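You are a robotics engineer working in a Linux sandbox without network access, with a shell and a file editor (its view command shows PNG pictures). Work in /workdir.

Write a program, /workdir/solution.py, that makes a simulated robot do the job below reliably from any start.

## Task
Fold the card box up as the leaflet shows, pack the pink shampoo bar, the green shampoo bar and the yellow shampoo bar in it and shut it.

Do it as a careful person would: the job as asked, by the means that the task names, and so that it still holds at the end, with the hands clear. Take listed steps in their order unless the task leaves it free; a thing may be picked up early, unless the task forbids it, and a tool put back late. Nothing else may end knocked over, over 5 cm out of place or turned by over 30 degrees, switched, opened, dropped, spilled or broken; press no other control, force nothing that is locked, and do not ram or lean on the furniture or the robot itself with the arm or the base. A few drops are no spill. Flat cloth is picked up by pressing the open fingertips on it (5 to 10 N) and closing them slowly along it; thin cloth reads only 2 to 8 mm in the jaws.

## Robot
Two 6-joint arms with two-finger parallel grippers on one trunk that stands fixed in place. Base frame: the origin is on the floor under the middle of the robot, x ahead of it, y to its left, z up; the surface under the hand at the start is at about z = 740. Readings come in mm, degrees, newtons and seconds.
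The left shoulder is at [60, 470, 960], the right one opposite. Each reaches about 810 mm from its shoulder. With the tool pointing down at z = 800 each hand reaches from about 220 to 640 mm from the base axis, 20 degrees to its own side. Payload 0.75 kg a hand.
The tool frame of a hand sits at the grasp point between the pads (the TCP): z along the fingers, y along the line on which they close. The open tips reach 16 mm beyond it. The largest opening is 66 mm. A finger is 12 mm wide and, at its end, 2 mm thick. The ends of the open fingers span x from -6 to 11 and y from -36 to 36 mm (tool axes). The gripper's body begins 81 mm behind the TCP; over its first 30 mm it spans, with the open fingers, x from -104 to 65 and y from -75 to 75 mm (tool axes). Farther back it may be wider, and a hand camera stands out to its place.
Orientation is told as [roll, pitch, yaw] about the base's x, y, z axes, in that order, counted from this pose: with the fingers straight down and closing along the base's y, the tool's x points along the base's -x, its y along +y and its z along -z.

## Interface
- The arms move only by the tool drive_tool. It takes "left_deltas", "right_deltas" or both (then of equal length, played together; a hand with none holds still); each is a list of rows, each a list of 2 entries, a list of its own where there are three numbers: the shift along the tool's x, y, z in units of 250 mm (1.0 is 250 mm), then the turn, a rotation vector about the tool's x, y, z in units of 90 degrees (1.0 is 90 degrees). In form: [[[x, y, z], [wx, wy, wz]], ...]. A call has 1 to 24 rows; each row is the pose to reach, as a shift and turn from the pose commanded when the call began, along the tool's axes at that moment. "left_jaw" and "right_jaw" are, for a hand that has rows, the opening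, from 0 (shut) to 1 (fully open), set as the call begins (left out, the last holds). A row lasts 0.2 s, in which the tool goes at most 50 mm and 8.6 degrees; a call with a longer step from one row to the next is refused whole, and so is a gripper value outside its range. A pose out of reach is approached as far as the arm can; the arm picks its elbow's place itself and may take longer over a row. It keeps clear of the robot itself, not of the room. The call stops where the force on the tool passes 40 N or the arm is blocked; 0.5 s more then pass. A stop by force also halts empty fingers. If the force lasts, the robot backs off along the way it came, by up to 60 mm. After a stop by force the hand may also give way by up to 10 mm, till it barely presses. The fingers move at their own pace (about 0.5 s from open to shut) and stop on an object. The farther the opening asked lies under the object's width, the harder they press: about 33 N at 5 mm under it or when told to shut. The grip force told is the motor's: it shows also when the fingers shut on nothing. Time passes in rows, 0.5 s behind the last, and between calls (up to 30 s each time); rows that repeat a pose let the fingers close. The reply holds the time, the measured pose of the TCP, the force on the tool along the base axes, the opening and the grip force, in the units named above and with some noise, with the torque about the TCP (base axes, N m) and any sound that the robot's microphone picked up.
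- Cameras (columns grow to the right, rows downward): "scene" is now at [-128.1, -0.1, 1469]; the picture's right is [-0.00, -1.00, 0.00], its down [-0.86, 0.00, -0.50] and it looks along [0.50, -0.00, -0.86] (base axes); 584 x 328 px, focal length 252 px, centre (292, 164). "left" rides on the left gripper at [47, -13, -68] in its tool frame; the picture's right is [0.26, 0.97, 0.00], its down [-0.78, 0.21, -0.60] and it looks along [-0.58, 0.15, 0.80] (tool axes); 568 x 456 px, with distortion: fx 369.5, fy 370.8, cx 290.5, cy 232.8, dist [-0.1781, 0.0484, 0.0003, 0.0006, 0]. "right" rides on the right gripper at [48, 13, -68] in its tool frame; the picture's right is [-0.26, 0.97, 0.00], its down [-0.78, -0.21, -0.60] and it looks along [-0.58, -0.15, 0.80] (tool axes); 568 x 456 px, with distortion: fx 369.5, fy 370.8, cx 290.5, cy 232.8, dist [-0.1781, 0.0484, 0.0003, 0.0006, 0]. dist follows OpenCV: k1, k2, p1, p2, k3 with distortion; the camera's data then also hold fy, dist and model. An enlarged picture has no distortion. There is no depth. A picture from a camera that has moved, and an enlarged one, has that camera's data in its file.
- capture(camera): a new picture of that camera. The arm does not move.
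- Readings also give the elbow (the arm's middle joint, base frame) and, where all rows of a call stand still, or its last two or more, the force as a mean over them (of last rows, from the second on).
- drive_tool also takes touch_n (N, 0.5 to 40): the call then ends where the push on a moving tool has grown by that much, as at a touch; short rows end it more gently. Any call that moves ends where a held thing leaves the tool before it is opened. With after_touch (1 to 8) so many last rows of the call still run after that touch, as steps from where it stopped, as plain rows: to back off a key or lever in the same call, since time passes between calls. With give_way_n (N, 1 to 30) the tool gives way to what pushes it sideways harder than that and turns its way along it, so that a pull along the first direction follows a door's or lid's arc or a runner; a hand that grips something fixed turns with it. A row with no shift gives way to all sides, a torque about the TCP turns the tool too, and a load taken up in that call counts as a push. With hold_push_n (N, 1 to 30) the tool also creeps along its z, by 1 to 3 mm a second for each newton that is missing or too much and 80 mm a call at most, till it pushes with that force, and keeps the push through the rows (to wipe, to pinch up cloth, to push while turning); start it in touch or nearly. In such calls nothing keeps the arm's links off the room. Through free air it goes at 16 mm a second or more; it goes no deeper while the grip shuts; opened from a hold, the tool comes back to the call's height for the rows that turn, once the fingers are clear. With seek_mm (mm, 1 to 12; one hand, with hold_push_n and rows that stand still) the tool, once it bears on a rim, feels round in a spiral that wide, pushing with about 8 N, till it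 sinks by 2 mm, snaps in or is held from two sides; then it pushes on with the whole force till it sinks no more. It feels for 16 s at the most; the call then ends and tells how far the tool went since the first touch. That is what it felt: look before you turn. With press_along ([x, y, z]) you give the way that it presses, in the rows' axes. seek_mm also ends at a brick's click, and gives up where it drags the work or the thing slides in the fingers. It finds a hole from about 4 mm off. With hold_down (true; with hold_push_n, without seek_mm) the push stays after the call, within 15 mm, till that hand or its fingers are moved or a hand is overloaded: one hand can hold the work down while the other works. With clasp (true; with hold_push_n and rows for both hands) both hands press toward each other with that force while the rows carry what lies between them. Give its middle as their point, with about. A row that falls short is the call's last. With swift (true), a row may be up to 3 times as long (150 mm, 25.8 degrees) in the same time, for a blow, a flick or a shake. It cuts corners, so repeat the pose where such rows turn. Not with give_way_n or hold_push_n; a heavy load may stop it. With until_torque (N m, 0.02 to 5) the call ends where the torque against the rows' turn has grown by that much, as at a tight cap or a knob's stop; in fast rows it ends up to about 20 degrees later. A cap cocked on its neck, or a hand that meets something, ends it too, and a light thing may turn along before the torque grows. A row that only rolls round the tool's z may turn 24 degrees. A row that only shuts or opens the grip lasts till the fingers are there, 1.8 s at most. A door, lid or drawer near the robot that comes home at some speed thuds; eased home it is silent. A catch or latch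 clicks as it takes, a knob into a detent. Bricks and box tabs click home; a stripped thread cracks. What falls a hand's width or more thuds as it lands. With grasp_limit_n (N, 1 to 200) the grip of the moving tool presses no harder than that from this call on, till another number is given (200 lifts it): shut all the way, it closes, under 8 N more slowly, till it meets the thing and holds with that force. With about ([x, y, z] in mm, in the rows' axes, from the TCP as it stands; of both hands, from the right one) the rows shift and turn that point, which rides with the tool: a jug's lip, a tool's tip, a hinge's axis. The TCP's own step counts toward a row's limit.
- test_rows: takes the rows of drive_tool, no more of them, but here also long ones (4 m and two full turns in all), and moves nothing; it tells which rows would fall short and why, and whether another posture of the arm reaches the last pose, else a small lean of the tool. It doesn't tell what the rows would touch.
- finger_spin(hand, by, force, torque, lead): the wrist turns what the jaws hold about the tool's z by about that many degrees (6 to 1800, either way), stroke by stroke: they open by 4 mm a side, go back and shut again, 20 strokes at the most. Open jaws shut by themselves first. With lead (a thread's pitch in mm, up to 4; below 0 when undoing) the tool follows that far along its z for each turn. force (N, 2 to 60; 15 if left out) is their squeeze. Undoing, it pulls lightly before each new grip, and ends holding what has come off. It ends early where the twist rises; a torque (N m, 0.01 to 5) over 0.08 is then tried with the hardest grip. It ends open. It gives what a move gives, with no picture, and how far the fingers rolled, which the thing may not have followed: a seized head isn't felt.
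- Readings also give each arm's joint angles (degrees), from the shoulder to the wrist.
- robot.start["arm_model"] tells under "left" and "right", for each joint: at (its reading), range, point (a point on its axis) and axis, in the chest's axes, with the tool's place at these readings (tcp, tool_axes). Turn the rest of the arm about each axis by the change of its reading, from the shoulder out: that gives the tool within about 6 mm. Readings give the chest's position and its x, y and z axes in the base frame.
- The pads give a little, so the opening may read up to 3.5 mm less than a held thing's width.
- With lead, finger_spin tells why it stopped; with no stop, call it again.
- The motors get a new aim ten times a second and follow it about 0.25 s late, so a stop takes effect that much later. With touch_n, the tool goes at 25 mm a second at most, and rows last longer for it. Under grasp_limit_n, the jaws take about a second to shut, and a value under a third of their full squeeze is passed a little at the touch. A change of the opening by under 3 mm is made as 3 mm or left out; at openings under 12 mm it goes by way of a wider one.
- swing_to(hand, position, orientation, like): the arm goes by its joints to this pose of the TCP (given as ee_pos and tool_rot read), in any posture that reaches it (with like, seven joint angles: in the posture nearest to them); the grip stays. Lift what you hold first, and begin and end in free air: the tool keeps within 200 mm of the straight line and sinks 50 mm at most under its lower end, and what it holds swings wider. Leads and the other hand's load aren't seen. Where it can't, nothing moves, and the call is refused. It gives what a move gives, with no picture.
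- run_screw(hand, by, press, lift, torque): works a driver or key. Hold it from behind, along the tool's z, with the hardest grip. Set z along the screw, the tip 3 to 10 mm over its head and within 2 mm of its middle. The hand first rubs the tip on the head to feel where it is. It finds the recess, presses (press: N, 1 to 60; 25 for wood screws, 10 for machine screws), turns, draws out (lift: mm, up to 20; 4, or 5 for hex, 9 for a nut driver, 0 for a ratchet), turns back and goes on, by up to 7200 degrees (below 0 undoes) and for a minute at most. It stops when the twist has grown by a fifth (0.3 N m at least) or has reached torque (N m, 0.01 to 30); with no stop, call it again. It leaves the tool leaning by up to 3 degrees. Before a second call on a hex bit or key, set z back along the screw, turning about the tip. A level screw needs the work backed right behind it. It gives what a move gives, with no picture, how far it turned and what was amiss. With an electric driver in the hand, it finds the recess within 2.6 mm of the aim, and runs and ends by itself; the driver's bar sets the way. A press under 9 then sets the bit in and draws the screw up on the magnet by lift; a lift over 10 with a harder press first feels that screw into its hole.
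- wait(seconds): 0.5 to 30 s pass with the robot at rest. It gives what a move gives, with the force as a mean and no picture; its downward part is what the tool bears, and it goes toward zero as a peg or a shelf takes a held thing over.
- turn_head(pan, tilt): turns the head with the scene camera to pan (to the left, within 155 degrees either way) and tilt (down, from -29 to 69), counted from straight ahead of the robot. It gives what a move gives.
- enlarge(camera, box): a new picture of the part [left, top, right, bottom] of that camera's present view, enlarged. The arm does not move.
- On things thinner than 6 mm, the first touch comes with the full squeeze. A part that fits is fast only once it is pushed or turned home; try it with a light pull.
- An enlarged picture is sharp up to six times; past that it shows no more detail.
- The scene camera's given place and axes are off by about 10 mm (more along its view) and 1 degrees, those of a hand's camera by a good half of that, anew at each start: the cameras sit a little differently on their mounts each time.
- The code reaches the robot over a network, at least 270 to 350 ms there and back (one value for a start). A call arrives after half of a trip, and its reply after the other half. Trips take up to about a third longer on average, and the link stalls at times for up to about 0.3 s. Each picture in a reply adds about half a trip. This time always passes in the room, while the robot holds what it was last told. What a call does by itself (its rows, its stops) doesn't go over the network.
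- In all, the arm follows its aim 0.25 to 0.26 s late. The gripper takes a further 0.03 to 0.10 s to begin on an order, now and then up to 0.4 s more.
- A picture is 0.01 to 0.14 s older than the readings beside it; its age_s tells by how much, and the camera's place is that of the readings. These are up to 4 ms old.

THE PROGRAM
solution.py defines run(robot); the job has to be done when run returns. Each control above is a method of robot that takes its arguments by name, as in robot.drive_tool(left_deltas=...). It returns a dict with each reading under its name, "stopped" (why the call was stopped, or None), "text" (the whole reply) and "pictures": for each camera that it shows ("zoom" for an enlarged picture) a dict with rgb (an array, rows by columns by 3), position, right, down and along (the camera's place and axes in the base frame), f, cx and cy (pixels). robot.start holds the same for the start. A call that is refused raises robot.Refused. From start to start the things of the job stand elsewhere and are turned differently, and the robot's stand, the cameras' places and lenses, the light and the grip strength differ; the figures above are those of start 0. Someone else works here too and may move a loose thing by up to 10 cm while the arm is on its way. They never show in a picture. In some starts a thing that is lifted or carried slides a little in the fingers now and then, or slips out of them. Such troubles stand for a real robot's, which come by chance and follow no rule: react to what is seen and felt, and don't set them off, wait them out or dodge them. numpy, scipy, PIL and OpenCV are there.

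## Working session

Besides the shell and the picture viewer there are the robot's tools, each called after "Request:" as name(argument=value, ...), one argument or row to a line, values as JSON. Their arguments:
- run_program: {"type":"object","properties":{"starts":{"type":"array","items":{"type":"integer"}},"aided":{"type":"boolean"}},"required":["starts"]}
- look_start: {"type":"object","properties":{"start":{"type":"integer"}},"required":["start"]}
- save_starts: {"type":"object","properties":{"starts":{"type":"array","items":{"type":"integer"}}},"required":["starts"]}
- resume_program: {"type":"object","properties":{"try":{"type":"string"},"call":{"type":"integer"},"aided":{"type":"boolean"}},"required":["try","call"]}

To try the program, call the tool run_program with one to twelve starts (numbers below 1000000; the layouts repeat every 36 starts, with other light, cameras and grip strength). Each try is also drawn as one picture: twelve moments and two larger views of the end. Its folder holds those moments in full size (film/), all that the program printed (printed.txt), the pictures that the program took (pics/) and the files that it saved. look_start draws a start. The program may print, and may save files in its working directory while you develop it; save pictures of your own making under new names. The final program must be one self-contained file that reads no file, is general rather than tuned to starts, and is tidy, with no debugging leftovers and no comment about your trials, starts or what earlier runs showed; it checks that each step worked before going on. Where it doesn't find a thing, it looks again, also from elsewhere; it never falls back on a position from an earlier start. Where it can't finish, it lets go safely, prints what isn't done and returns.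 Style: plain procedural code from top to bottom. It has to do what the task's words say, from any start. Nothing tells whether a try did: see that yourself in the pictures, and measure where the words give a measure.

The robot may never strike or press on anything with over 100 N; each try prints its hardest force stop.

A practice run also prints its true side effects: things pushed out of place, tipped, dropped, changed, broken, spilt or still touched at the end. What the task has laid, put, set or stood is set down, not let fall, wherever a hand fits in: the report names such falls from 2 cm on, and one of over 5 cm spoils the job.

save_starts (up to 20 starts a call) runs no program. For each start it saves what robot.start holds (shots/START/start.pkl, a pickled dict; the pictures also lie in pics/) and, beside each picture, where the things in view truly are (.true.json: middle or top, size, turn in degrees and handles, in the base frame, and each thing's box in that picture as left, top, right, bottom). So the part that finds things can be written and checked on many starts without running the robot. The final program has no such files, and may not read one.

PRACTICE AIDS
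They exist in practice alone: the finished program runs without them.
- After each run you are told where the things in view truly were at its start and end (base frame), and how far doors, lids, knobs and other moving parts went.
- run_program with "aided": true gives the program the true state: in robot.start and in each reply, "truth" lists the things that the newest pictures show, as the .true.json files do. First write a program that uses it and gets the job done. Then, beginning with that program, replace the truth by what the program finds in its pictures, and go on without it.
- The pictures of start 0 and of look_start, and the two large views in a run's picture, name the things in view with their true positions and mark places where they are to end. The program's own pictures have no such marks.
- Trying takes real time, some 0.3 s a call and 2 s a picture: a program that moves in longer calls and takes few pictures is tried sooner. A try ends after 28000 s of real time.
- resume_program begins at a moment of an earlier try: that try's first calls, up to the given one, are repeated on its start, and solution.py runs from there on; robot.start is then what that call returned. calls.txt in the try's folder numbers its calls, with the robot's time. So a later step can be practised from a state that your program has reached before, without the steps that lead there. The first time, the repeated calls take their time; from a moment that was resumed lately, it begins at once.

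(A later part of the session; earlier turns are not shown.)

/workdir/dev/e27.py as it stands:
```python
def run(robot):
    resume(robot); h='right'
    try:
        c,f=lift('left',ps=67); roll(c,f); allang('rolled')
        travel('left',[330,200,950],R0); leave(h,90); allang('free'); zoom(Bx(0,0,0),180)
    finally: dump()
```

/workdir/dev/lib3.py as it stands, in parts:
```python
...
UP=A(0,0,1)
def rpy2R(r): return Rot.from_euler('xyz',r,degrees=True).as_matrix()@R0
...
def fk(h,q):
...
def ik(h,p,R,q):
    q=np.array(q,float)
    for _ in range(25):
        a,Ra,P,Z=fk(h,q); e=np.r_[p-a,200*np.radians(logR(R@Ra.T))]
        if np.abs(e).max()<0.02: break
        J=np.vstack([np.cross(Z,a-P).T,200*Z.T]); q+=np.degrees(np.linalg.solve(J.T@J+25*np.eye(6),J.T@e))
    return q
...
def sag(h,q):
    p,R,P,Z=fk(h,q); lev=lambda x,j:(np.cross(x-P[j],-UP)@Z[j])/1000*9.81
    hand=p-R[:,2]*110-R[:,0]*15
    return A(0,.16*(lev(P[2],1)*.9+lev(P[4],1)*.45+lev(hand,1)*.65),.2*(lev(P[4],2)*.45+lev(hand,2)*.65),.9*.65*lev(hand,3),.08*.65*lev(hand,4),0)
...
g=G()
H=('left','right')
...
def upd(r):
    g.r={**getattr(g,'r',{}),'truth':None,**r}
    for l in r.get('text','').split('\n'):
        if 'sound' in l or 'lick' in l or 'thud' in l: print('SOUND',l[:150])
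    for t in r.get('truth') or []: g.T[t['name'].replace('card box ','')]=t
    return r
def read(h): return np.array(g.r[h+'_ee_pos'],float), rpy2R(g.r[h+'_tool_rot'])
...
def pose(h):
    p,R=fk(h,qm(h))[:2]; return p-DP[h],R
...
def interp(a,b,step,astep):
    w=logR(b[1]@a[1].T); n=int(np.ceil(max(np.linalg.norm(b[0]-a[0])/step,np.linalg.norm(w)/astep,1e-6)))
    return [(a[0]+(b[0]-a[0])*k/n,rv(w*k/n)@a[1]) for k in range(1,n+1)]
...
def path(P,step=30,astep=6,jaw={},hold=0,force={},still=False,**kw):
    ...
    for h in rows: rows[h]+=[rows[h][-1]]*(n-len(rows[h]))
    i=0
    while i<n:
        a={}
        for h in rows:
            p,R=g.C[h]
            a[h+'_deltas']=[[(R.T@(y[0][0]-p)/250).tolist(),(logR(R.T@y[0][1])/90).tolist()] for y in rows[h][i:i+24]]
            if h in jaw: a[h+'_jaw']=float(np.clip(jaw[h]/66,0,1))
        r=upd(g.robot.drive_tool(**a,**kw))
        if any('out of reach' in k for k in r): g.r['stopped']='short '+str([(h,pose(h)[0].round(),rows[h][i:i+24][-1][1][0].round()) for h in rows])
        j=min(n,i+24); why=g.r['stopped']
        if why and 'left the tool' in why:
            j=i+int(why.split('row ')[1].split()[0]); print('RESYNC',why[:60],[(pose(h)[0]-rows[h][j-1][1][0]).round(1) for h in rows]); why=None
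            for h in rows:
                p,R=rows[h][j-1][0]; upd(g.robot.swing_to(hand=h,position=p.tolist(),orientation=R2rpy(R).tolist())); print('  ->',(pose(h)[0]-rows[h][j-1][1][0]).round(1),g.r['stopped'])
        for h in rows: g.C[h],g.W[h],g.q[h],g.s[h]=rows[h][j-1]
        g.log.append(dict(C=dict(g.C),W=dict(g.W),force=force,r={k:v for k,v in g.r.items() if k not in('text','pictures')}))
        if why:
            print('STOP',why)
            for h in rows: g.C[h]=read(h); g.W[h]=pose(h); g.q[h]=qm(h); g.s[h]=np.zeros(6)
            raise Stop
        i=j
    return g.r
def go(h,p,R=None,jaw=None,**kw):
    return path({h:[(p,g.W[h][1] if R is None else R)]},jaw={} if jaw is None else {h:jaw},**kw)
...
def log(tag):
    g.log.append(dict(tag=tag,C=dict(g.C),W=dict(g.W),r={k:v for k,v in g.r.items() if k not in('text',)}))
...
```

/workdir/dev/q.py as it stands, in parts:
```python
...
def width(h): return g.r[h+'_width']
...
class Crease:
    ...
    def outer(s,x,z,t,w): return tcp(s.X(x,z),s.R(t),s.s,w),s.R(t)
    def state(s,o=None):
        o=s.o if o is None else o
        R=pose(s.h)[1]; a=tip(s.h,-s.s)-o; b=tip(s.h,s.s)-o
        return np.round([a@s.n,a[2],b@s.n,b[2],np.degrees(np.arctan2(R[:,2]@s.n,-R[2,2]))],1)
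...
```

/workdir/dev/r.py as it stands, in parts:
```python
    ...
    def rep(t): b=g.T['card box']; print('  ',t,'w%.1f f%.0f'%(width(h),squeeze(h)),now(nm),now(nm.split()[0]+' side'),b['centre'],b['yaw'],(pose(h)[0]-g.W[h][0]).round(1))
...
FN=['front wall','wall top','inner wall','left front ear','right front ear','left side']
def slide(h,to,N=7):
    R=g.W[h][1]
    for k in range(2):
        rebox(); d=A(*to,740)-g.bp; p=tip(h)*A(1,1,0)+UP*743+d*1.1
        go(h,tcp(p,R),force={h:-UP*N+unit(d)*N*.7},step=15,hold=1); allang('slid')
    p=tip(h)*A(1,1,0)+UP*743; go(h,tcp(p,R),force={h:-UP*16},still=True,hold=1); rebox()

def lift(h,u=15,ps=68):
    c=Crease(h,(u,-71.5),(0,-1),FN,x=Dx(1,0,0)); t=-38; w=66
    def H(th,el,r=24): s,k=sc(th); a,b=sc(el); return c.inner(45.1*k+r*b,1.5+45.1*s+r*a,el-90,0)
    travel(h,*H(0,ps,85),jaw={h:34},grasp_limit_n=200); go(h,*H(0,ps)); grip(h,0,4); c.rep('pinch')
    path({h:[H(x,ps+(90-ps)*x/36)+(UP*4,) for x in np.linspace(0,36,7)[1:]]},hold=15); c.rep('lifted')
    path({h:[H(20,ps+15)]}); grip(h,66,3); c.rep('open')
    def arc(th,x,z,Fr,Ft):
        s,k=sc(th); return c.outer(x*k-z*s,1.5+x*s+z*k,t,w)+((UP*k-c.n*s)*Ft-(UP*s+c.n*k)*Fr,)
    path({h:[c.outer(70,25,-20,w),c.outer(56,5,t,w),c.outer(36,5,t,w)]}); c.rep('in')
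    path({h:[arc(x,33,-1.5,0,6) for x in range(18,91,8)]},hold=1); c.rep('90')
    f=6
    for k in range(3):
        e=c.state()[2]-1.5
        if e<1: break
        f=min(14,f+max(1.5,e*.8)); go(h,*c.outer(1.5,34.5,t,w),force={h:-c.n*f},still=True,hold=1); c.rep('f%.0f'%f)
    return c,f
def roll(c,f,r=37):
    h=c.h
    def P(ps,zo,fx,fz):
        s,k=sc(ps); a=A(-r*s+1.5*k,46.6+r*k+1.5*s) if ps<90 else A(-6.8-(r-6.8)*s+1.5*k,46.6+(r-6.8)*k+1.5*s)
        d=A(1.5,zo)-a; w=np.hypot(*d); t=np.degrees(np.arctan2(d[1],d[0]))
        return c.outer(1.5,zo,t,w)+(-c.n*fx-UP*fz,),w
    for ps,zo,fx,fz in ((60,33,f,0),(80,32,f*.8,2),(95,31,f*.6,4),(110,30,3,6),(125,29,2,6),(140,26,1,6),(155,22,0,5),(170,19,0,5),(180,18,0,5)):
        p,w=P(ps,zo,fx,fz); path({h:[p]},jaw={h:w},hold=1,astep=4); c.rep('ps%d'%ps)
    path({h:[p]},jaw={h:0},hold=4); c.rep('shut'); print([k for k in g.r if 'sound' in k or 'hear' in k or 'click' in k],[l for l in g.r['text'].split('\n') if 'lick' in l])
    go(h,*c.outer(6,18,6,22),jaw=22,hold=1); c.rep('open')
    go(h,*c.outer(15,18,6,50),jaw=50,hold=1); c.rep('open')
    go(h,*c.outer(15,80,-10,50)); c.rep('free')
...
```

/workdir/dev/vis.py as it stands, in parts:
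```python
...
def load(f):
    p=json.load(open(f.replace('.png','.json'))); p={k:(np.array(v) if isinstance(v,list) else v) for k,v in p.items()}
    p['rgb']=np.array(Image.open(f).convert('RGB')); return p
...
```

```bash
cd /workdir && cat > t3.py <<'E'
import pickle,glob,sys
exec(open('dev/lib3.py').read())
np.set_printoptions(precision=3,suppress=True,linewidth=200)
for h in H:
    X=[];Y=[];Q=[];Cs=[]
    for f in sorted(glob.glob('runs/05[2-9]*/log.pkl')+glob.glob('runs/06*/log.pkl')):
        for a in pickle.load(open(f,'rb')):
            r=a['r']
            if r.get('stopped'): break
            q=ik(h,np.array(r[h+'_ee_pos']),rpy2R(r[h+'_tool_rot']),np.delete(r[h+'_joint angles'],2))
            qc=ik(h,*a['C'][h],q)
            if Q and np.abs(Q[-1]-q).max()<.05: continue
            p,R,P,Z=fk(h,q); F=np.array(r[h+'_contact_force']); T=np.array(r[h+'_wrist_torque'])
            tau=np.cross(Z,(p-P)/1000)@F+Z@T
            X.append(np.c_[tau,sag(h,q),np.ones(6)]); Y.append(qc-q); Q.append(q); Cs.append(a['C'][h][0])
    X=np.array(X);Y=np.array(Y); E=np.zeros_like(Y)
    print(h,len(Y))
    for j in range(6):
        c=np.linalg.lstsq(X[:,j],Y[:,j],rcond=None)[0]; E[:,j]=X[:,j]@c-Y[:,j]; print(j,c,'Kp %.0f'%(-57.3/c[0]),'sd',Y[:,j].std().round(2),E[:,j].std().round(2))
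    D=np.array([fk(h,q+y+e)[0]-c for q,y,e,c in zip(Q,Y,E,Cs)]); print(D.std(0),np.percentile(np.linalg.norm(D,axis=1),[50,90,99]))
E
python3 t3.py
```

```text
left 219
0 [-0.378  0.     0.174] Kp 151 sd 0.5 0.39
1 [-0.203  0.488 -1.456] Kp 282 sd 1.04 0.57
2 [-0.233  1.335 -1.383] Kp 246 sd 0.75 0.39
3 [-0.79  -0.457 -0.046] Kp 73 sd 0.52 0.31
4 [ -0.068 -11.762   0.093] Kp 837 sd 0.38 0.35
5 [-2.51   0.     0.069] Kp 23 sd 0.38 0.31
[3.882 2.196 5.769] [ 4.503 11.757 21.296]
right 361
0 [-0.604  0.     0.092] Kp 95 sd 0.55 0.3
1 [-0.229 -0.197 -0.624] Kp 250 sd 1.16 0.49
2 [-0.237 -0.841  0.178] Kp 242 sd 0.81 0.31
3 [-0.642  0.125  0.028] Kp 89 sd 0.56 0.43
4 [-0.008 36.785 -0.338] Kp 7161 sd 0.48 0.36
5 [-2.756  0.     0.061] Kp 21 sd 0.5 0.44
[2.698 2.389 4.51 ] [ 4.647  8.081 16.411]
```

```bash
cd /workdir
python3 - <<'E'
s=open('/workdir/dev/lib3.py').read()
old=s[s.index("        r=upd(g.robot.drive_tool(**a,**kw))"):s.index("        g.log.append(dict(C=dict(g.C),W=dict(g.W),force=force")]
new='''        was={h:read(h) for h in rows}; r=upd(g.robot.drive_tool(**a,**kw))
        if any('out of reach' in k for k in r): g.r['stopped']='short '+str([(h,pose(h)[0].round(),rows[h][i:i+24][-1][1][0].round()) for h in rows])
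        j=min(n,i+24); why=g.r['stopped']; lost=why and 'left the tool' in why
        if lost: j=i+max(1,int(why.split('row ')[1].split()[0])-1); print('RESYNC',why[:60]); why=None
        for h in rows:
            w=rows[h][j-1][1]; c=(was[h][0]+w[0]-g.W[h][0],w[1]@g.W[h][1].T@was[h][1])
            g.C[h],g.W[h],g.q[h],g.s[h]=rows[h][j-1]
            if lost: g.C[h]=c; rows[h][j:j]=[(y,)+rows[h][j-1][1:] for y in interp(c,rows[h][j-1][0],48,8.4)]
        if lost:
            n=max(len(r) for r in rows.values())
            for h in rows: rows[h]+=[rows[h][-1]]*(n-len(rows[h]))
'''
open('/workdir/dev/lib3.py','w').write(s.replace(old,new))
s=open('/workdir/dev/r.py').read()
s=s.replace("x/36)+(UP*4,) for x in np.linspace(0,36,7)[1:]]","x/45)+(UP*4,) for x in np.linspace(0,45,8)[1:]]")
open('/workdir/dev/r.py','w').write(s)
E
cat dev/lib3.py dev/q.py dev/r.py dev/c0.py dev/e27.py > solution.py && python3 -c "import solution"
```

```text
(no output)
```

Request:
resume_program(
  try="059_start8",
  call=150,
  aided=true,
)

```text
start 8: the program ran to its end; ended at 449 s after 27 calls; force stops 0; side effects: none; picture: runs/061_start8/film.png
truly, at the start (base frame, mm): card box middle [400.0, 9.0, 741.0], turned 172.0 degrees; shampoo bar middle [300.0, 353.0, 759.0], turned -102.0 degrees; card box inside top [400.0, 7.0, 743.0], turned 172.0 degrees; shampoo bar middle [386.0, 325.0, 759.0], turned -116.0 degrees; shampoo bar middle [471.0, 297.0, 759.0], turned -105.0 degrees; card box right side middle [282.0, 26.0, 741.0], turned to 0.0 degrees (shut 90.0, open 0.0); card box right back ear middle [269.0, -66.0, 741.0], turned to 0.0 degrees (shut 90.0, open 0.0); card box right front ear middle [297.0, 122.0, 741.0], turned to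 -0.0 degrees (shut 90.0, open 0.0); drying board middle [386.0, 325.0, 744.0], turned -108.0 degrees; card box back wall middle [387.0, -84.0, 741.0], turned to -0.0 degrees (shut 90.0, open 0.0); card box front wall middle [414.0, 102.0, 741.0], turned to -0.0 degrees (shut 90.0, open 0.0); card box right lid wing middle [265.0, -159.0, 741.0], turned to 0.0 degrees (shut 90.0, open 0.0); card box wall top middle [418.0, 128.0, 741.0], turned to -0.0 degrees (shut 90.0, open 0.0); card box inner wall middle [422.0, 153.0, 741.0], turned to 0.0 degrees (shut 90.0, open 0.0); card box lid middle [374.0, -172.0, 741.0], turned to 0.0 degrees (shut 90.0, open 0.0); card box left side middle [518.0, -8.0, 741.0], turned to 0.0 degrees (shut 90.0, open 0.0)
truly, at the end (base frame, mm): card box middle [350.0, -95.0, 742.0], turned 175.0 degrees; shampoo bar middle [300.0, 353.0, 759.0], turned -102.0 degrees; card box inside top [350.0, -97.0, 743.0], turned 175.0 degrees; shampoo bar middle [386.0, 325.0, 759.0], turned -116.0 degrees; shampoo bar middle [471.0, 297.0, 759.0], turned -105.0 degrees; card box left back ear middle [416.0, -174.0, 765.0], turned to 78.5 degrees (shut 90.0, open 0.0); card box left side middle [448.0, -103.0, 764.0], turned to 87.5 degrees (shut 90.0, open 0.0); card box inner wall middle [357.0, -16.0, 787.0], turned to 68.9 degrees (shut 90.0, open 0.0); card box back wall middle [342.0, -189.0, 742.0], turned to -0.0 degrees (shut 90.0, open 0.0); card box right back ear middle [273.0, -158.0, 765.0], turned to 86.2 degrees (shut 90.0, open 0.0); card box left front ear middle [425.0, -32.0, 765.0], turned to 87.7 degrees (shut 90.0, open 0.0); card box wall top middle [359.0, 5.0, 779.0], turned to 48.4 degrees (shut 90.0, open 0.0);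 card box right side middle [253.0, -87.0, 764.0], turned to 87.3 degrees (shut 90.0, open 0.0); card box front wall middle [358.0, -9.0, 759.0], turned to 48.9 degrees (shut 90.0, open 0.0); card box right front ear middle [288.0, -20.0, 765.0], turned to 87.4 degrees (shut 90.0, open 0.0); card box lid middle [335.0, -278.0, 741.0], turned to 0.0 degrees (shut 90.0, open 0.0)
truly, parts that move: card box right side turns from 90 (shut) to 0 (open) degrees: 0 at the start, 0 to 92 on the way, 87.3 at the end; card box right back ear turns from 90 (shut) to 0 (open) degrees: 0 at the start, 0 to 86.3 on the way, 86.2 at the end; card box right front ear turns from 90 (shut) to 0 (open) degrees: -0 at the start, -0 to 87.4 on the way, 87.4 at the end; card box back wall turns from 90 (shut) to 0 (open) degrees: -0 at the start, -0 to 2.4 on the way, -0 at the end; card box front wall turns from 90 (shut) to 0 (open) degrees: -0 at the start, -0 to 89.5 on the way, 48.9 at the end; card box right lid wing turns from 90 (shut) to 0 (open) degrees: 0 at the start, 0 to 0 on the way, 0 at the end; card box wall top turns from 90 (shut) to 0 (open) degrees: -0 at the start, -0 to 97.3 on the way, 48.4 at the end; card box inner wall turns from 90 (shut) to 0 (open) degrees: 0 at the start, -1.6 to 118 on the way, 68.9 at the end
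pinch  w1.8 f33 [ 52.5  22.9  54.2  22.2 -22.9] F2 349 -91 175  [0.1, 66.9, 0.5, 86.6, nan, 86.8]
lifted w1.8 f33 [32.4 58.8 34.2 58.8  0.4] F-3 350 -91 175 2 [38.1, 51.6, -1.6, 86.5, nan, 86.8]
open   w66.0 f0 [13.3 44.7 78.6 35.3 -8.2] F-4 349 -91 175  [18.0, 60.3, 0.1, 86.5, nan, 86.8]
in     w66.0 f0 [-17.1  45.2  35.    4.8 -37.8] F1 349 -91 175  [18.0, 60.3, 0.1, 86.5, nan, 86.8]
90     w66.0 f0 [-50.9  74.2   1.1  33.5 -38. ] F1 349 -91 175  [89.5, 60.3, 0.1, 91.5, nan, 86.6]
ps60   w56.2 f30 [-35.1  74.6   4.1  34.3 -45.8] F7 350 -93 175  [81.1, 63.0, -0.4, 89.8, nan, 86.5]
ps80   w51.4 f30 [-35.8  59.    8.5  32.8 -30.6] F13 350 -93 175  [72.3, 87.7, 2.7, 89.8, nan, 86.5]
ps95   w49.0 f29 [-36.9  49.2   9.1  32.3 -20.2] F15 350 -93 175  [71.0, 97.3, 6.1, 93.2, nan, 89.0]
ps110  w48.4 f26 [-40.6  42.8   6.8  32.9 -11.8] F14 350 -93 175  [75.5, 90.3, 19.0, 97.6, nan, 90.7]
ps125  w46.8 f28 [-41.7  36.    5.   33.4  -3.1] F12 350 -93 175  [79.9, 73.1, 44.1, 100.4, nan, 92.0]
ps140  w39.1 f27 [-36.4  28.1   2.7  29.9   2.8] F9 350 -93 175  [84.2, 29.8, 100.4, 89.8, nan, 87.5]
ps155  w36.8 f27 [-34.6  26.8   2.1  29.3   3.9] F9 350 -93 175  [85.0, 20.2, 112.4, 89.1, nan, 87.5]
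ps170  w36.1 f32 [-34.5  26.7   1.5  29.5   4.4] F10 351 -94 175  [85.0, 17.6, 115.8, 89.1, nan, 87.9]
ps180  w35.9 f30 [-34.2  27.4   1.5  30.8   5.5] F8 352 -94 175 1 [84.9, 16.8, 117.7, 89.1, nan, 88.4]
shut   w35.7 f30 [-33.9  27.6   1.6  31.    5.6] F8 352 -94 175 1 [84.6, 16.8, 118.0, 89.1, nan, 88.8]
[] []
RESYNC stopped in row 2 (left hand): the held thing left the tool; 
RESYNC stopped in row 1 (left hand): the held thing left the tool; 
open   w20.7 f2 [-15.6  22.6   5.   24.7   6. ] F-5 350 -89 175 1 [88.0, 63.0, 96.9, 89.4, nan, 88.7]
open   w49.9 f0 [-36.4  28.9  13.3  33.8   5.6] F2 351 -93 175  [72.3, 49.0, 69.4, 88.0, nan, 87.6]
free   w49.6 f0 [-36.3 102.5  12.5  93.4 -10.6] F-2 351 -95 175  [49.0, 48.4, 68.9, 87.7, nan, 87.5]
rolled   351 -95 175 t0 | sides 88 87 | f.ears 88 nan | b.ears 78 86 | front 49 48 69 | lid -0 0 nan 0 nan
free     350 -95 175 t0 | sides 88 87 | f.ears 88 nan | b.ears 78 86 | front 49 48 69 | lid -0 0 nan 0 nan
```

```bash
cd /workdir && python3 - <<'E'
s=open('/workdir/dev/r.py').read()
s=s.replace("H(x,ps+(90-ps)*x/45)","H(x,ps+(98-ps)*x/45)")
s=s.replace("""    for ps,zo,fx,fz in ((60,33,f,0),(80,32,f*.8,2),""","""    go(h,*c.outer(1.5,34,-50,66),force={h:-c.n*f}); go(h,*c.outer(1.5,34,-50,48),jaw=48,hold=1,force={h:-c.n*f}); c.rep('over')
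    for ps,zo,fx,fz in ((80,32,f*.8,2),""")
open('/workdir/dev/r.py','w').write(s)
E
cat dev/lib3.py dev/q.py dev/r.py dev/c0.py dev/e27.py > solution.py && python3 -c "import solution"
```

```text
(no output)
```

Request:
resume_program(
  try="059_start8",
  call=150,
  aided=true,
)

```text
start 8: the program ran to its end; ended at 449 s after 28 calls; force stops 0; side effects: none; picture: runs/062_start8/film.png
truly, at the start (base frame, mm): card box middle [400.0, 9.0, 741.0], turned 172.0 degrees; shampoo bar middle [300.0, 353.0, 759.0], turned -102.0 degrees; card box inside top [400.0, 7.0, 743.0], turned 172.0 degrees; shampoo bar middle [386.0, 325.0, 759.0], turned -116.0 degrees; shampoo bar middle [471.0, 297.0, 759.0], turned -105.0 degrees; card box right side middle [282.0, 26.0, 741.0], turned to 0.0 degrees (shut 90.0, open 0.0); card box right back ear middle [269.0, -66.0, 741.0], turned to 0.0 degrees (shut 90.0, open 0.0); card box right front ear middle [297.0, 122.0, 741.0], turned to -0.0 degrees (shut 90.0, open 0.0); drying board middle [386.0, 325.0, 744.0], turned -108.0 degrees; card box back wall middle [387.0, -84.0, 741.0], turned to -0.0 degrees (shut 90.0, open 0.0); card box front wall middle [414.0, 102.0, 741.0], turned to -0.0 degrees (shut 90.0, open 0.0); card box right lid wing middle [265.0, -159.0, 741.0], turned to 0.0 degrees (shut 90.0, open 0.0); card box wall top middle [418.0, 128.0, 741.0], turned to -0.0 degrees (shut 90.0, open 0.0); card box inner wall middle [422.0, 153.0, 741.0], turned to 0.0 degrees (shut 90.0, open 0.0); card box lid middle [374.0, -172.0, 741.0], turned to 0.0 degrees (shut 90.0, open 0.0); card box left side middle [518.0, -8.0, 741.0], turned to 0.0 degrees (shut 90.0,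 open 0.0)
truly, at the end (base frame, mm): card box middle [351.0, -95.0, 742.0], turned 175.0 degrees; shampoo bar middle [300.0, 353.0, 759.0], turned -102.0 degrees; card box inside top [351.0, -97.0, 743.0], turned 175.0 degrees; shampoo bar middle [386.0, 325.0, 759.0], turned -116.0 degrees; shampoo bar middle [471.0, 297.0, 759.0], turned -105.0 degrees; card box left back ear middle [417.0, -175.0, 765.0], turned to 78.5 degrees (shut 90.0, open 0.0); card box left side middle [448.0, -104.0, 764.0], turned to 87.5 degrees (shut 90.0, open 0.0); card box inner wall middle [357.0, -20.0, 793.0], turned to 31.1 degrees (shut 90.0, open 0.0); card box back wall middle [343.0, -189.0, 742.0], turned to 0.0 degrees (shut 90.0, open 0.0); card box right back ear middle [273.0, -159.0, 765.0], turned to 86.2 degrees (shut 90.0, open 0.0); card box left front ear middle [425.0, -33.0, 765.0], turned to 88.7 degrees (shut 90.0, open 0.0); card box wall top middle [359.0, 1.0, 780.0], turned to 69.1 degrees (shut 90.0, open 0.0); card box right side middle [254.0, -87.0, 764.0], turned to 87.4 degrees (shut 90.0, open 0.0); card box front wall middle [358.0, -10.0, 759.0], turned to 52.3 degrees (shut 90.0, open 0.0); card box right front ear middle [288.0, -21.0, 765.0], turned to 88.7 degrees (shut 90.0, open 0.0); card box lid middle [335.0, -278.0, 742.0], turned to -0.0 degrees (shut 90.0, open 0.0)
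truly, parts that move: card box right side turns from 90 (shut) to 0 (open) degrees: 0 at the start, 0 to 90.5 on the way, 87.4 at the end; card box right back ear turns from 90 (shut) to 0 (open) degrees: 0 at the start, 0 to 86.3 on the way, 86.2 at the end; card box right front ear turns from 90 (shut) to 0 (open) degrees: -0 at the start, -0 to 88.7 on the way, 88.7 at the end; card box back wall turns from 90 (shut) to 0 (open) degrees: -0 at the start, -0 to 1.9 on the way, 0 at the end; card box front wall turns from 90 (shut) to 0 (open) degrees: -0 at the start, -0 to 90.7 on the way, 52.3 at the end; card box right lid wing turns from 90 (shut) to 0 (open) degrees: 0 at the start, 0 to 0 on the way, 0 at the end; card box wall top turns from 90 (shut) to 0 (open) degrees: -0 at the start, -0 to 98.9 on the way, 69.1 at the end; card box inner wall turns from 90 (shut) to 0 (open) degrees: 0 at the start, -1 to 58.1 on the way, 31.1 at the end
pinch  w1.8 f34 [ 53.1  23.2  54.7  22.5 -23.1] F4 349 -91 175  [0.1, 66.1, 0.6, 86.6, nan, 86.8]
lifted w1.8 f33 [28.4 58.8 30.2 59.   8.2] F-3 349 -91 175 2 [40.1, 56.6, -0.5, 86.5, nan, 86.8]
open   w66.0 f0 [12.9 45.5 78.3 36.1 -8.2] F-3 349 -91 175  [19.4, 62.6, -1.0, 86.5, nan, 86.8]
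in     w66.0 f0 [-16.6  45.2  35.5   4.8 -37.8] F4 349 -91 175  [19.4, 62.6, -1.0, 86.5, nan, 86.8]
90     w66.0 f0 [-50.1  73.3   2.   32.7 -37.9] F1 349 -91 175  [87.2, 62.6, -1.0, 89.3, nan, 86.6]
over   w48.1 f1 [-31.3  76.   -0.7  38.9 -50.5] F5 349 -92 175  [90.7, 62.6, -1.0, 94.7, nan, 86.8]
ps80   w44.5 f1 [-38.6  55.4  -0.5  32.5 -31. ] F5 349 -92 175  [90.7, 75.4, 2.2, 93.6, nan, 87.8]
ps95   w41.5 f0 [-39.4  43.5  -0.5  28.9 -20.6] F4 349 -92 175  [90.6, 91.4, 4.8, 93.4, nan, 89.5]
ps110  w37.6 f0 [-36.8  36.3  -0.   28.5 -12. ] F6 349 -92 175  [90.6, 98.2, 11.0, 92.6, nan, 90.5]
ps125  w33.6 f0 [-34.   31.5  -0.4  29.7  -3.1] F8 349 -92 176  [90.6, 98.9, 21.2, 91.8, nan, 90.6]
RESYNC stopped in row 3 (left hand): the held thing left the tool; 
ps140  w28.9 f5 [-29.4  29.   -0.5  30.8   3.6] F1 349 -92 175 1 [90.6, 98.5, 33.7, 90.3, nan, 90.6]
RESYNC stopped in row 2 (left hand): the held thing left the tool; 
ps155  w21.1 f7 [-24.6  27.5  -3.5  29.3   4.8] F3 351 -96 175  [90.5, 98.7, 48.7, 90.0, nan, 90.6]
ps170  w17.6 f16 [-20.6  29.2  -3.1  30.9   5.7] F2 351 -95 175 1 [90.2, 97.8, 57.8, 89.7, nan, 90.6]
ps180  w16.9 f33 [-20.6  31.9  -3.9  33.9   6.9] F3 351 -95 175 2 [90.2, 97.8, 57.9, 89.7, nan, 90.6]
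shut   w16.9 f33 [-20.5  32.   -3.7  34.1   7. ] F4 351 -95 175 2 [90.0, 97.9, 58.1, 89.6, nan, 90.6]
[] []
open   w21.3 f3 [-21.5  34.3  -0.3  35.8   4.3] F-3 352 -93 175 1 [88.2, 97.0, 46.8, 89.5, nan, 90.4]
open   w50.2 f0 [-40.   37.4  10.1  40.8   3.9] F4 353 -94 175  [80.6, 81.9, 35.2, 89.0, nan, 89.6]
free   w50.2 f0 [-36.9 109.   12.3  98.9 -11.7] F-2 351 -95 175  [52.3, 69.1, 31.1, 88.7, nan, 87.5]
rolled   351 -95 175 t0 | sides 88 87 | f.ears 89 nan | b.ears 78 86 | front 52 69 31 | lid 0 -0 nan 0 nan
free     351 -95 175 t0 | sides 88 87 | f.ears 89 nan | b.ears 78 86 | front 52 69 31 | lid 0 -0 nan 0 nan
```

```bash
cd /workdir && python3 - <<'E'
s=open('/workdir/dev/r.py').read()
old=s[s.index("    for ps,zo,fx,fz in ((80,32,f*.8,2)"):s.index("def slide") if s.index("def slide")>s.index("def roll") else len(s)]
new='''    for ps,zo,fx,fz in ((80,32,f*.8,2),(95,31,f*.6,4),(110,29,3,7),(128,26,2,9)):
        p,w=P(ps,zo,fx,fz); path({h:[p]},jaw={h:w},hold=1,astep=4); c.rep('ps%d'%ps)
    w=width(h); fz=12
    for k in range(4):
        go(h,*c.outer(1.5,16,5,w),force={h:-UP*fz},hold=1,step=6); c.rep('down%d'%fz); e=c.state()[1]-14
        if e<3: break
        fz+=min(6,e*.6)
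    for w in (24,16,0):
        go(h,*c.outer(1.5,16,6,max(w,10)),force={h:-UP*6}); path({h:[g.W[h]]},force={h:-UP*6},jaw={h:w},hold=3,still=True); c.rep('w%d'%w)
    go(h,*c.outer(6,18,6,22),jaw=22,hold=1); c.rep('open')
    go(h,*c.outer(15,18,6,50),jaw=50,hold=1); c.rep('open')
    go(h,*c.outer(15,80,-10,50)); c.rep('free')
'''
open('/workdir/dev/r.py','w').write(s.replace(old,new))
E
tail -22 dev/r.py | head -8; cat dev/lib3.py dev/q.py dev/r.py dev/c0.py dev/e27.py > solution.py && python3 -c "import solution"
```

```text
        if e<1: break
        f=min(14,f+max(1.5,e*.8)); go(h,*c.outer(1.5,34.5,t,w),force={h:-c.n*f},still=True,hold=1); c.rep('f%.0f'%f)
    return c,f
def roll(c,f,r=37):
    h=c.h
    def P(ps,zo,fx,fz):
        s,k=sc(ps); a=A(-r*s+1.5*k,46.6+r*k+1.5*s) if ps<90 else A(-6.8-(r-6.8)*s+1.5*k,46.6+(r-6.8)*k+1.5*s)
        d=A(1.5,zo)-a; w=np.hypot(*d); t=np.degrees(np.arctan2(d[1],d[0]))
```

Request:
resume_program(
  try="059_start8",
  call=150,
  aided=true,
)

```text
start 8: the program ran to its end; ended at 454 s after 32 calls; force stops 0; side effects: none; picture: runs/063_start8/film.png
truly, at the start (base frame, mm): card box middle [400.0, 9.0, 741.0], turned 172.0 degrees; shampoo bar middle [300.0, 353.0, 759.0], turned -102.0 degrees; card box inside top [400.0, 7.0, 743.0], turned 172.0 degrees; shampoo bar middle [386.0, 325.0, 759.0], turned -116.0 degrees; shampoo bar middle [471.0, 297.0, 759.0], turned -105.0 degrees; card box right side middle [282.0, 26.0, 741.0], turned to 0.0 degrees (shut 90.0, open 0.0); card box right back ear middle [269.0, -66.0, 741.0], turned to 0.0 degrees (shut 90.0, open 0.0); card box right front ear middle [297.0, 122.0, 741.0], turned to -0.0 degrees (shut 90.0, open 0.0);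 drying board middle [386.0, 325.0, 744.0], turned -108.0 degrees; card box back wall middle [387.0, -84.0, 741.0], turned to -0.0 degrees (shut 90.0, open 0.0); card box front wall middle [414.0, 102.0, 741.0], turned to -0.0 degrees (shut 90.0, open 0.0); card box right lid wing middle [265.0, -159.0, 741.0], turned to 0.0 degrees (shut 90.0, open 0.0); card box wall top middle [418.0, 128.0, 741.0], turned to -0.0 degrees (shut 90.0, open 0.0); card box inner wall middle [422.0, 153.0, 741.0], turned to 0.0 degrees (shut 90.0, open 0.0); card box lid middle [374.0, -172.0, 741.0], turned to 0.0 degrees (shut 90.0, open 0.0); card box left side middle [518.0, -8.0, 741.0], turned to 0.0 degrees (shut 90.0, open 0.0)
truly, at the end (base frame, mm): card box middle [353.0, -89.0, 742.0], turned 174.0 degrees; shampoo bar middle [300.0, 353.0, 759.0], turned -102.0 degrees; card box inside top [353.0, -91.0, 743.0], turned 174.0 degrees; shampoo bar middle [386.0, 325.0, 759.0], turned -116.0 degrees; shampoo bar middle [471.0, 297.0, 759.0], turned -105.0 degrees; card box left back ear middle [418.0, -170.0, 765.0], turned to 78.5 degrees (shut 90.0, open 0.0); card box left side middle [450.0, -99.0, 764.0], turned to 87.5 degrees (shut 90.0, open 0.0); card box back wall middle [344.0, -183.0, 742.0], turned to -0.1 degrees (shut 90.0, open 0.0); card box inner wall middle [361.0, -14.0, 792.0], turned to 34.3 degrees (shut 90.0, open 0.0); card box right back ear middle [274.0, -152.0, 765.0], turned to 86.1 degrees (shut 90.0, open 0.0); card box left front ear middle [429.0, -28.0, 765.0], turned to 88.9 degrees (shut 90.0, open 0.0); card box right side middle [256.0, -80.0, 764.0], turned to 87.4 degrees (shut 90.0, open 0.0); card box wall top middle [363.0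, 7.0, 780.0], turned to 69.0 degrees (shut 90.0, open 0.0); card box front wall middle [362.0, -4.0, 759.0], turned to 52.3 degrees (shut 90.0, open 0.0); card box right front ear middle [291.0, -14.0, 765.0], turned to 88.9 degrees (shut 90.0, open 0.0); card box lid middle [335.0, -272.0, 742.0], turned to 0.0 degrees (shut 90.0, open 0.0)
truly, parts that move: card box right side turns from 90 (shut) to 0 (open) degrees: 0 at the start, 0 to 90.6 on the way, 87.4 at the end; card box right back ear turns from 90 (shut) to 0 (open) degrees: 0 at the start, 0 to 86.3 on the way, 86.1 at the end; card box right front ear turns from 90 (shut) to 0 (open) degrees: -0 at the start, -0 to 88.9 on the way, 88.9 at the end; card box back wall turns from 90 (shut) to 0 (open) degrees: -0 at the start, -0.1 to 2.1 on the way, -0.1 at the end; card box front wall turns from 90 (shut) to 0 (open) degrees: -0 at the start, -0 to 90.7 on the way, 52.3 at the end; card box right lid wing turns from 90 (shut) to 0 (open) degrees: 0 at the start, 0 to 0 on the way, 0 at the end; card box wall top turns from 90 (shut) to 0 (open) degrees: -0 at the start, -0 to 98.9 on the way, 69 at the end; card box inner wall turns from 90 (shut) to 0 (open) degrees: 0 at the start, -1.1 to 64.2 on the way, 34.3 at the end
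pinch  w1.8 f33 [ 52.5  22.9  54.2  22.2 -22.9] F2 349 -91 175  [0.1, 66.9, 0.5, 86.6, nan, 86.8]
lifted w1.8 f33 [28.3 58.7 30.1 58.9  8.2] F-3 349 -91 175 2 [40.3, 56.4, -0.6, 86.5, nan, 86.8]
open   w66.0 f0 [13.3 45.3 78.7 36.  -8.1] F-4 349 -91 175  [19.4, 61.1, -1.1, 86.5, nan, 86.8]
in     w66.0 f0 [-16.2  45.5  35.9   4.9 -37.9] F3 349 -91 175  [19.4, 61.1, -1.1, 86.5, nan, 86.8]
90     w66.0 f0 [-50.5  74.4   1.6  33.9 -37.9] F1 349 -91 175  [88.8, 61.1, -1.1, 90.7, nan, 86.6]
over   w48.3 f1 [-31.1  75.7  -0.4  38.4 -50.5] F6 349 -92 175  [90.7, 61.1, -1.0, 94.5, nan, 86.6]
ps80   w44.5 f1 [-38.3  55.4  -0.1  32.6 -30.9] F5 349 -92 175  [90.7, 75.3, 2.3, 93.8, nan, 87.8]
ps95   w41.5 f1 [-39.1  43.6  -0.3  28.9 -20.7] F4 349 -92 175  [90.7, 91.1, 5.2, 93.6, nan, 89.5]
ps110  w38.5 f0 [-37.5  35.   -0.   26.3 -13.1] F7 349 -92 175  [90.7, 98.6, 12.3, 93.1, nan, 90.6]
RESYNC stopped in row 3 (left hand): the held thing left the tool; 
ps128  w31.5 f3 [-31.7  25.4  -0.3  22.6  -5.2] F2 349 -92 175  [90.6, 98.7, 33.4, 91.6, nan, 90.6]
down12 w34.5 f0 [-32.7  21.8   1.7  24.5   4.4] F13 354 -93 174  [90.6, 98.5, 38.0, 90.4, nan, 90.6]
down16 w34.5 f0 [-33.7  21.5   0.7  24.    4.1] F17 354 -94 174  [90.6, 98.6, 38.0, 90.0, nan, 90.6]
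down21 w34.5 f1 [-33.9  21.1   0.6  23.5   4. ] F20 354 -94 174  [90.6, 98.7, 38.2, 90.0, nan, 90.6]
down25 w34.8 f1 [-34.1  18.6   0.6  20.9   3.9] F26 355 -94 174  [90.5, 98.9, 41.0, 90.0, nan, 90.6]
w24    w23.2 f6 [-22.3  18.8   0.8  21.1   5.9] F5 354 -92 174  [90.5, 98.5, 55.1, 90.0, nan, 90.6]
w16    w20.2 f31 [-17.4  20.4   2.7  22.3   5.6] F1 352 -90 174 1 [88.8, 96.5, 61.7, 89.5, nan, 90.5]
w0     w19.8 f29 [-16.6  20.6   3.1  22.4   5.2] F-0 352 -90 174 1 [88.6, 94.9, 64.2, 89.5, nan, 89.9]
open   w21.9 f5 [-17.6  26.5   4.2  28.6   5.3] F0 355 -88 174 1 [90.5, 96.9, 54.2, 90.1, nan, 90.0]
open   w49.8 f0 [-35.6  29.4  14.   33.8   5.1] F3 355 -89 174  [84.3, 84.1, 40.3, 89.2, nan, 89.6]
free   w49.8 f0 [-37.7 102.9  11.1  93.2 -11.2] F-2 353 -89 174  [52.3, 69.0, 34.3, 88.9, nan, 87.5]
rolled   353 -89 174 t0 | sides 88 87 | f.ears 89 nan | b.ears 78 86 | front 52 69 34 | lid -0 0 nan 0 nan
free     353 -89 174 t0 | sides 88 87 | f.ears 89 nan | b.ears 78 86 | front 52 69 34 | lid -0 0 nan 0 nan
```

```bash
cd /workdir
python3 - <<'E'
s=open('/workdir/dev/r.py').read()
old=s[s.index("    for ps,zo,fx,fz in ((80,32,f*.8,2)"):s.index("    go(h,*c.outer(6,18,6,22),jaw=22")]
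new='''    for ps,zo,fx,fz in ((80,32,f*.8,2),(95,31,f*.6,4),(110,29,3,7),(125,26,2,9),(138,22,1,10),(150,17,0,10),(160,14,0,10)):
        p,w=P(ps,zo,fx,fz); path({h:[p]},jaw={h:w},hold=1,astep=4); c.rep('ps%d'%ps)
    z=c.state()[3]
    path({h:[c.outer(1.5,z,5,18)]},jaw={h:0},hold=3,force={h:-UP*4}); c.rep('shut')
    for k in range(3):
        w=max(10,width(h)-5)
        go(h,*c.outer(1.5,z,-9,w),astep=3,hold=1); c.rep('out')
        go(h,*c.outer(1.5,z,6,w),astep=3,hold=1,force={h:-UP*4}); c.rep('back')
        if width(h)<11: break
'''
open('/workdir/dev/r.py','w').write(s.replace(old,new))
E
cat dev/lib3.py dev/q.py dev/r.py dev/c0.py dev/e27.py > solution.py && python3 -c "import solution"
```

```text
(no output)
```

Request:
resume_program(
  try="059_start8",
  call=150,
  aided=true,
)

```text
start 8: the program ran to its end; ended at 464 s after 36 calls; force stops 0; side effects: none; picture: runs/064_start8/film.png
truly, at the start (base frame, mm): card box middle [400.0, 9.0, 741.0], turned 172.0 degrees; shampoo bar middle [300.0, 353.0, 759.0], turned -102.0 degrees; card box inside top [400.0, 7.0, 743.0], turned 172.0 degrees; shampoo bar middle [386.0, 325.0, 759.0], turned -116.0 degrees; shampoo bar middle [471.0, 297.0, 759.0], turned -105.0 degrees; card box right side middle [282.0, 26.0, 741.0], turned to 0.0 degrees (shut 90.0, open 0.0); card box right back ear middle [269.0, -66.0, 741.0], turned to 0.0 degrees (shut 90.0, open 0.0); card box right front ear middle [297.0, 122.0, 741.0], turned to -0.0 degrees (shut 90.0, open 0.0); drying board middle [386.0, 325.0, 744.0], turned -108.0 degrees; card box back wall middle [387.0, -84.0, 741.0], turned to -0.0 degrees (shut 90.0, open 0.0); card box front wall middle [414.0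, 102.0, 741.0], turned to -0.0 degrees (shut 90.0, open 0.0); card box right lid wing middle [265.0, -159.0, 741.0], turned to 0.0 degrees (shut 90.0, open 0.0); card box wall top middle [418.0, 128.0, 741.0], turned to -0.0 degrees (shut 90.0, open 0.0); card box inner wall middle [422.0, 153.0, 741.0], turned to 0.0 degrees (shut 90.0, open 0.0); card box lid middle [374.0, -172.0, 741.0], turned to 0.0 degrees (shut 90.0, open 0.0); card box left side middle [518.0, -8.0, 741.0], turned to 0.0 degrees (shut 90.0, open 0.0)
truly, at the end (base frame, mm): card box middle [353.0, -99.0, 741.0], turned 175.0 degrees; shampoo bar middle [300.0, 353.0, 759.0], turned -102.0 degrees; card box inside top [353.0, -100.0, 743.0], turned 175.0 degrees; shampoo bar middle [386.0, 325.0, 759.0], turned -116.0 degrees; shampoo bar middle [471.0, 297.0, 759.0], turned -105.0 degrees; card box left back ear middle [419.0, -178.0, 765.0], turned to 78.5 degrees (shut 90.0, open 0.0); card box left side middle [450.0, -108.0, 764.0], turned to 87.5 degrees (shut 90.0, open 0.0); card box inner wall middle [360.0, -23.0, 792.0], turned to 34.2 degrees (shut 90.0, open 0.0); card box back wall middle [344.0, -192.0, 741.0], turned to -0.0 degrees (shut 90.0, open 0.0); card box right back ear middle [275.0, -162.0, 765.0], turned to 86.1 degrees (shut 90.0, open 0.0); card box left front ear middle [428.0, -36.0, 765.0], turned to 88.3 degrees (shut 90.0, open 0.0); card box wall top middle [362.0, -2.0, 780.0], turned to 69.1 degrees (shut 90.0, open 0.0); card box front wall middle [361.0, -13.0, 759.0], turned to 52.1 degrees (shut 90.0, open 0.0); card box right side middle [256.0, -90.0, 764.0], turned to 87.4 degrees (shut 90.0, open 0.0); card box right front ear middle [291.0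, -23.0, 765.0], turned to 88.2 degrees (shut 90.0, open 0.0); card box lid middle [336.0, -281.0, 742.0], turned to 0.0 degrees (shut 90.0, open 0.0)
truly, parts that move: card box right side turns from 90 (shut) to 0 (open) degrees: 0 at the start, 0 to 90.5 on the way, 87.4 at the end; card box right back ear turns from 90 (shut) to 0 (open) degrees: 0 at the start, 0 to 86.3 on the way, 86.1 at the end; card box right front ear turns from 90 (shut) to 0 (open) degrees: -0 at the start, -0 to 88.2 on the way, 88.2 at the end; card box back wall turns from 90 (shut) to 0 (open) degrees: -0 at the start, -0.2 to 3.6 on the way, -0 at the end; card box front wall turns from 90 (shut) to 0 (open) degrees: -0 at the start, -0 to 90.7 on the way, 52.1 at the end; card box right lid wing turns from 90 (shut) to 0 (open) degrees: 0 at the start, 0 to 0 on the way, 0 at the end; card box wall top turns from 90 (shut) to 0 (open) degrees: -0 at the start, -0 to 98.6 on the way, 69.1 at the end; card box inner wall turns from 90 (shut) to 0 (open) degrees: 0 at the start, -1.1 to 60.9 on the way, 34.2 at the end
, 61.1, -1.1, 86.5, nan, 86.8]
90     w66.0 f0 [-50.5  74.4   1.6  33.9 -37.9] F1 349 -91 175  [88.8, 61.1, -1.1, 90.7, nan, 86.6]
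over   w48.3 f1 [-31.1  75.7  -0.4  38.4 -50.5] F6 349 -92 175  [90.7, 61.1, -1.0, 94.5, nan, 86.6]
ps80   w44.5 f1 [-38.3  55.4  -0.1  32.6 -30.9] F5 349 -92 175  [90.7, 75.3, 2.3, 93.8, nan, 87.8]
ps95   w41.5 f1 [-39.1  43.6  -0.3  28.9 -20.7] F4 349 -92 175  [90.7, 91.1, 5.2, 93.6, nan, 89.5]
ps110  w38.5 f0 [-37.5  35.   -0.   26.3 -13.1] F7 349 -92 175  [90.7, 98.6, 12.3, 93.1, nan, 90.6]
RESYNC stopped in row 3 (left hand): the held thing left the tool; 
RESYNC stopped in row 2 (left hand): the held thing left the tool; 
ps125  w34.6 f1 [-34.9  29.8  -0.5  25.3  -7.4] F3 350 -93 175  [90.4, 97.6, 25.9, 90.6, nan, 90.6]
RESYNC stopped in row 2 (left hand): the held thing left the tool; 
ps138  w29.5 f4 [-31.6  28.9  -2.3  25.6  -6.4] F4 351 -94 175  [90.2, 98.3, 31.3, 89.7, nan, 90.6]
RESYNC stopped in row 2 (left hand): the held thing left the tool; 
ps150  w24.4 f4 [-27.4  31.1  -3.2  28.1  -7.1] F2 352 -96 174  [90.0, 98.2, 36.3, 89.6, nan, 90.6]
RESYNC stopped in row 2 (left hand): the held thing left the tool; 
ps160  w19.1 f8 [-22.7  31.1  -4.2  26.4 -14.3] F6 352 -97 174  [89.5, 98.2, 48.8, 89.6, nan, 90.6]
shut   w14.8 f33 [-20.   37.4  -5.3  38.3   3.7] F2 353 -96 175 3 [88.6, 97.9, 60.0, 89.5, nan, 90.6]
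out    w13.7 f33 [-15.5  38.6  -2.   36.2 -10.1] F-6 352 -93 175 2 [88.6, 97.3, 60.7, 89.5, nan, 90.6]
back   w13.7 f33 [-16.5  41.5  -2.9  42.6   4.4] F4 354 -94 174 4 [88.6, 97.4, 60.7, 89.5, nan, 90.6]
out    w12.4 f33 [-14.2  39.5  -2.   37.3 -10. ] F-4 353 -94 175 1 [88.6, 97.2, 60.9, 89.5, nan, 90.6]
back   w12.6 f33 [-16.3  42.2  -3.7  43.2   4.3] F6 355 -95 174 3 [88.6, 97.5, 60.6, 89.5, nan, 90.6]
out    w11.2 f33 [-14.6  41.   -3.6  39.   -9.9] F-4 353 -96 175  [88.6, 97.3, 60.7, 89.5, nan, 90.6]
back   w11.7 f33 [-15.4  40.4  -3.7  41.4   4.6] F4 355 -97 174 1 [88.6, 97.7, 60.3, 89.5, nan, 90.6]
open   w21.9 f1 [-23.4  38.9  -1.5  40.5   4.2] F5 356 -97 174  [86.6, 89.3, 41.0, 89.4, nan, 90.1]
open   w49.9 f0 [-39.8  36.9   9.9  41.    4.7] F6 356 -99 174  [81.3, 80.9, 38.7, 89.0, nan, 89.6]
free   w49.9 f0 [-38.9 104.7  10.   94.8 -11.4] F-2 353 -99 175  [52.1, 69.1, 34.2, 88.3, nan, 87.5]
rolled   353 -99 175 t0 | sides 88 87 | f.ears 88 nan | b.ears 78 86 | front 52 69 34 | lid -0 0 nan 0 nan
free     353 -99 175 t0 | sides 88 87 | f.ears 88 nan | b.ears 78 86 | front 52 69 34 | lid -0 0 nan 0 nan
```

```bash
cd /workdir && cat > t3.py <<'E'
import pickle,glob,sys
exec(open('dev/lib3.py').read())
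np.set_printoptions(precision=2,suppress=True,linewidth=200)
for h in H:
    X=[];Y=[];Q=[];Cs=[];ok=[];W=[]
    for f in sorted(glob.glob('runs/05[2-9]*/log.pkl')+glob.glob('runs/060*/log.pkl')):
        for a in pickle.load(open(f,'rb')):
            r=a['r']
            if r.get('stopped'): break
            q=ik(h,np.array(r[h+'_ee_pos']),rpy2R(r[h+'_tool_rot']),np.delete(r[h+'_joint angles'],2))
            qc=ik(h,*a['C'][h],q)
            if Cs and np.abs(Cs[-1]-a['C'][h][0]).max()<.01: continue
            p,R,P,Z=fk(h,q); F=np.array(r[h+'_contact_force']); T=np.array(r[h+'_wrist_torque'])
            tau=np.cross(Z,(p-P)/1000)@F+Z@T
            X.append(tau); Y.append(qc-q); Q.append(q); Cs.append(a['C'][h][0]); W.append(np.r_[F,T])
    X=np.array(X);Y=np.array(Y);Q=np.array(Q); m=np.abs(np.diff(Q,axis=0)).max(1)<12
    dX=np.diff(X,axis=0)[m]; dY=np.diff(Y,axis=0)[m]; E=np.zeros_like(dY)
    print(h,len(dY))
    for j in range(6):
        c=dX[:,j]@dY[:,j]/(dX[:,j]@dX[:,j]); E[:,j]=c*dX[:,j]-dY[:,j]; print(j,'Kp %.0f'%(-57.3/c),'sd',dY[:,j].std().round(2),E[:,j].std().round(2),np.median(abs(E[:,j])).round(2))
    D=np.array([fk(h,q+e)[0]-fk(h,q)[0] for q,e in zip(Q[1:][m],E)]); print(D.std(0),np.percentile(np.linalg.norm(D,axis=1),[50,90,99]))
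    if h=='left':
        for i in range(len(X)-22,len(X)): print(Y[i],X[i])
E
python3 t3.py
```

```text
left 62
0 Kp 160 sd 0.45 0.35 0.26
1 Kp 250 sd 1.2 0.83 0.34
2 Kp 258 sd 0.79 0.42 0.25
3 Kp 89 sd 0.6 0.49 0.19
4 Kp -2197 sd 0.4 0.4 0.27
5 Kp 18 sd 0.64 0.52 0.22
[4.01 2.06 7.81] [ 4.01 15.09 23.79]
[ 0.12 -0.43 -0.73  1.13 -0.04 -0.85] [ 0.78 -0.74  1.65 -0.29  1.13 -0.05]
[ 1.79 -0.76 -1.03  0.59  0.02 -0.2 ] [-1.67  0.63  3.38 -0.94  0.74 -0.09]
[ 1.03 -1.93 -0.93  0.7  -0.15  0.15] [-1.5   2.72  2.04 -0.72 -0.1  -0.09]
[ 0.28 -0.53 -0.76  0.6  -0.13 -0.49] [ 0.67 -0.38  1.69 -0.18  1.    0.09]
[ 1.26 -0.41 -1.59  0.77 -0.17 -0.15] [-0.94  0.42  4.42 -0.96  1.58 -0.01]
[ 1.68 -0.34 -1.42 -0.28  0.44  1.19] [-1.35 -0.3   3.06 -0.77  1.29 -0.05]
[ 0.92 -1.18 -0.04  0.46  0.36  0.07] [-2.21 -0.61 -1.05  0.09 -0.98  0.03]
[ 1.15 -0.18 -1.36 -0.27  0.35  0.51] [-0.55 -0.43  2.22 -0.43  1.28 -0.04]
[ 0.73 -0.18 -1.15 -0.    0.42  0.18] [-0.48 -0.63  1.9  -0.22  1.5  -0.02]
[ 0.69 -0.07 -0.55 -0.22 -0.07  0.33] [-0.67 -2.57  1.09 -0.15  1.8  -0.06]
[ 0.44  0.14 -0.69 -0.27  0.18  0.27] [-0.05 -1.87  1.53  0.06  2.34 -0.12]
[ 0.38 -1.93 -0.06 -0.63  0.25  0.8 ] [-0.88  0.06 -2.51  0.05 -1.61 -0.07]
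[ 0.23 -0.65 -0.63  0.65 -0.47 -0.68] [ 0.35  0.45  2.68 -0.22  1.56  0.02]
[ 0.34 -1.17 -0.98  0.02 -0.19  0.42] [-0.76  3.5   4.61 -0.31  2.31 -0.08]
[-0.18 -2.31  0.28  0.38 -0.11 -0.49] [ 0.31  0.37 -3.49  0.22 -2.69  0.03]
[ 0.32 -0.44 -1.24  0.37  0.1  -0.26] [-0.15  0.27  2.93 -0.66  1.1  -0.09]
[ 1.62 -0.75 -1.3   0.42  0.17  0.22] [-1.54  0.97  3.61 -0.92  1.2  -0.06]
[ 0.88 -1.48  0.    0.74  0.36 -0.55] [-2.61  0.03 -1.46  0.11 -1.29 -0.01]
[ 0.99 -0.4  -1.28 -0.21  0.44  0.69] [-0.94 -0.38  2.34 -0.49  1.33 -0.04]
[ 0.71 -0.42 -0.76 -0.05  0.05  0.51] [-0.94 -0.76  2.07 -0.4   1.61 -0.06]
[ 0.67 -0.18 -0.43 -0.29 -0.12  0.23] [-1.23 -1.59  1.83 -0.3   2.03 -0.  ]
[ 0.39  0.04 -0.4  -0.29 -0.15  0.12] [-0.41 -2.04  1.61 -0.03  2.48 -0.09]
right 185
0 Kp 89 sd 0.77 0.43 0.27
1 Kp 224 sd 1.22 0.72 0.37
2 Kp 259 sd 0.75 0.32 0.2
3 Kp 141 sd 0.52 0.49 0.27
4 Kp -1237 sd 0.35 0.34 0.21
5 Kp 26 sd 0.59 0.53 0.31
[3.76 3.64 6.78] [ 5.1  14.57 22.85]
```

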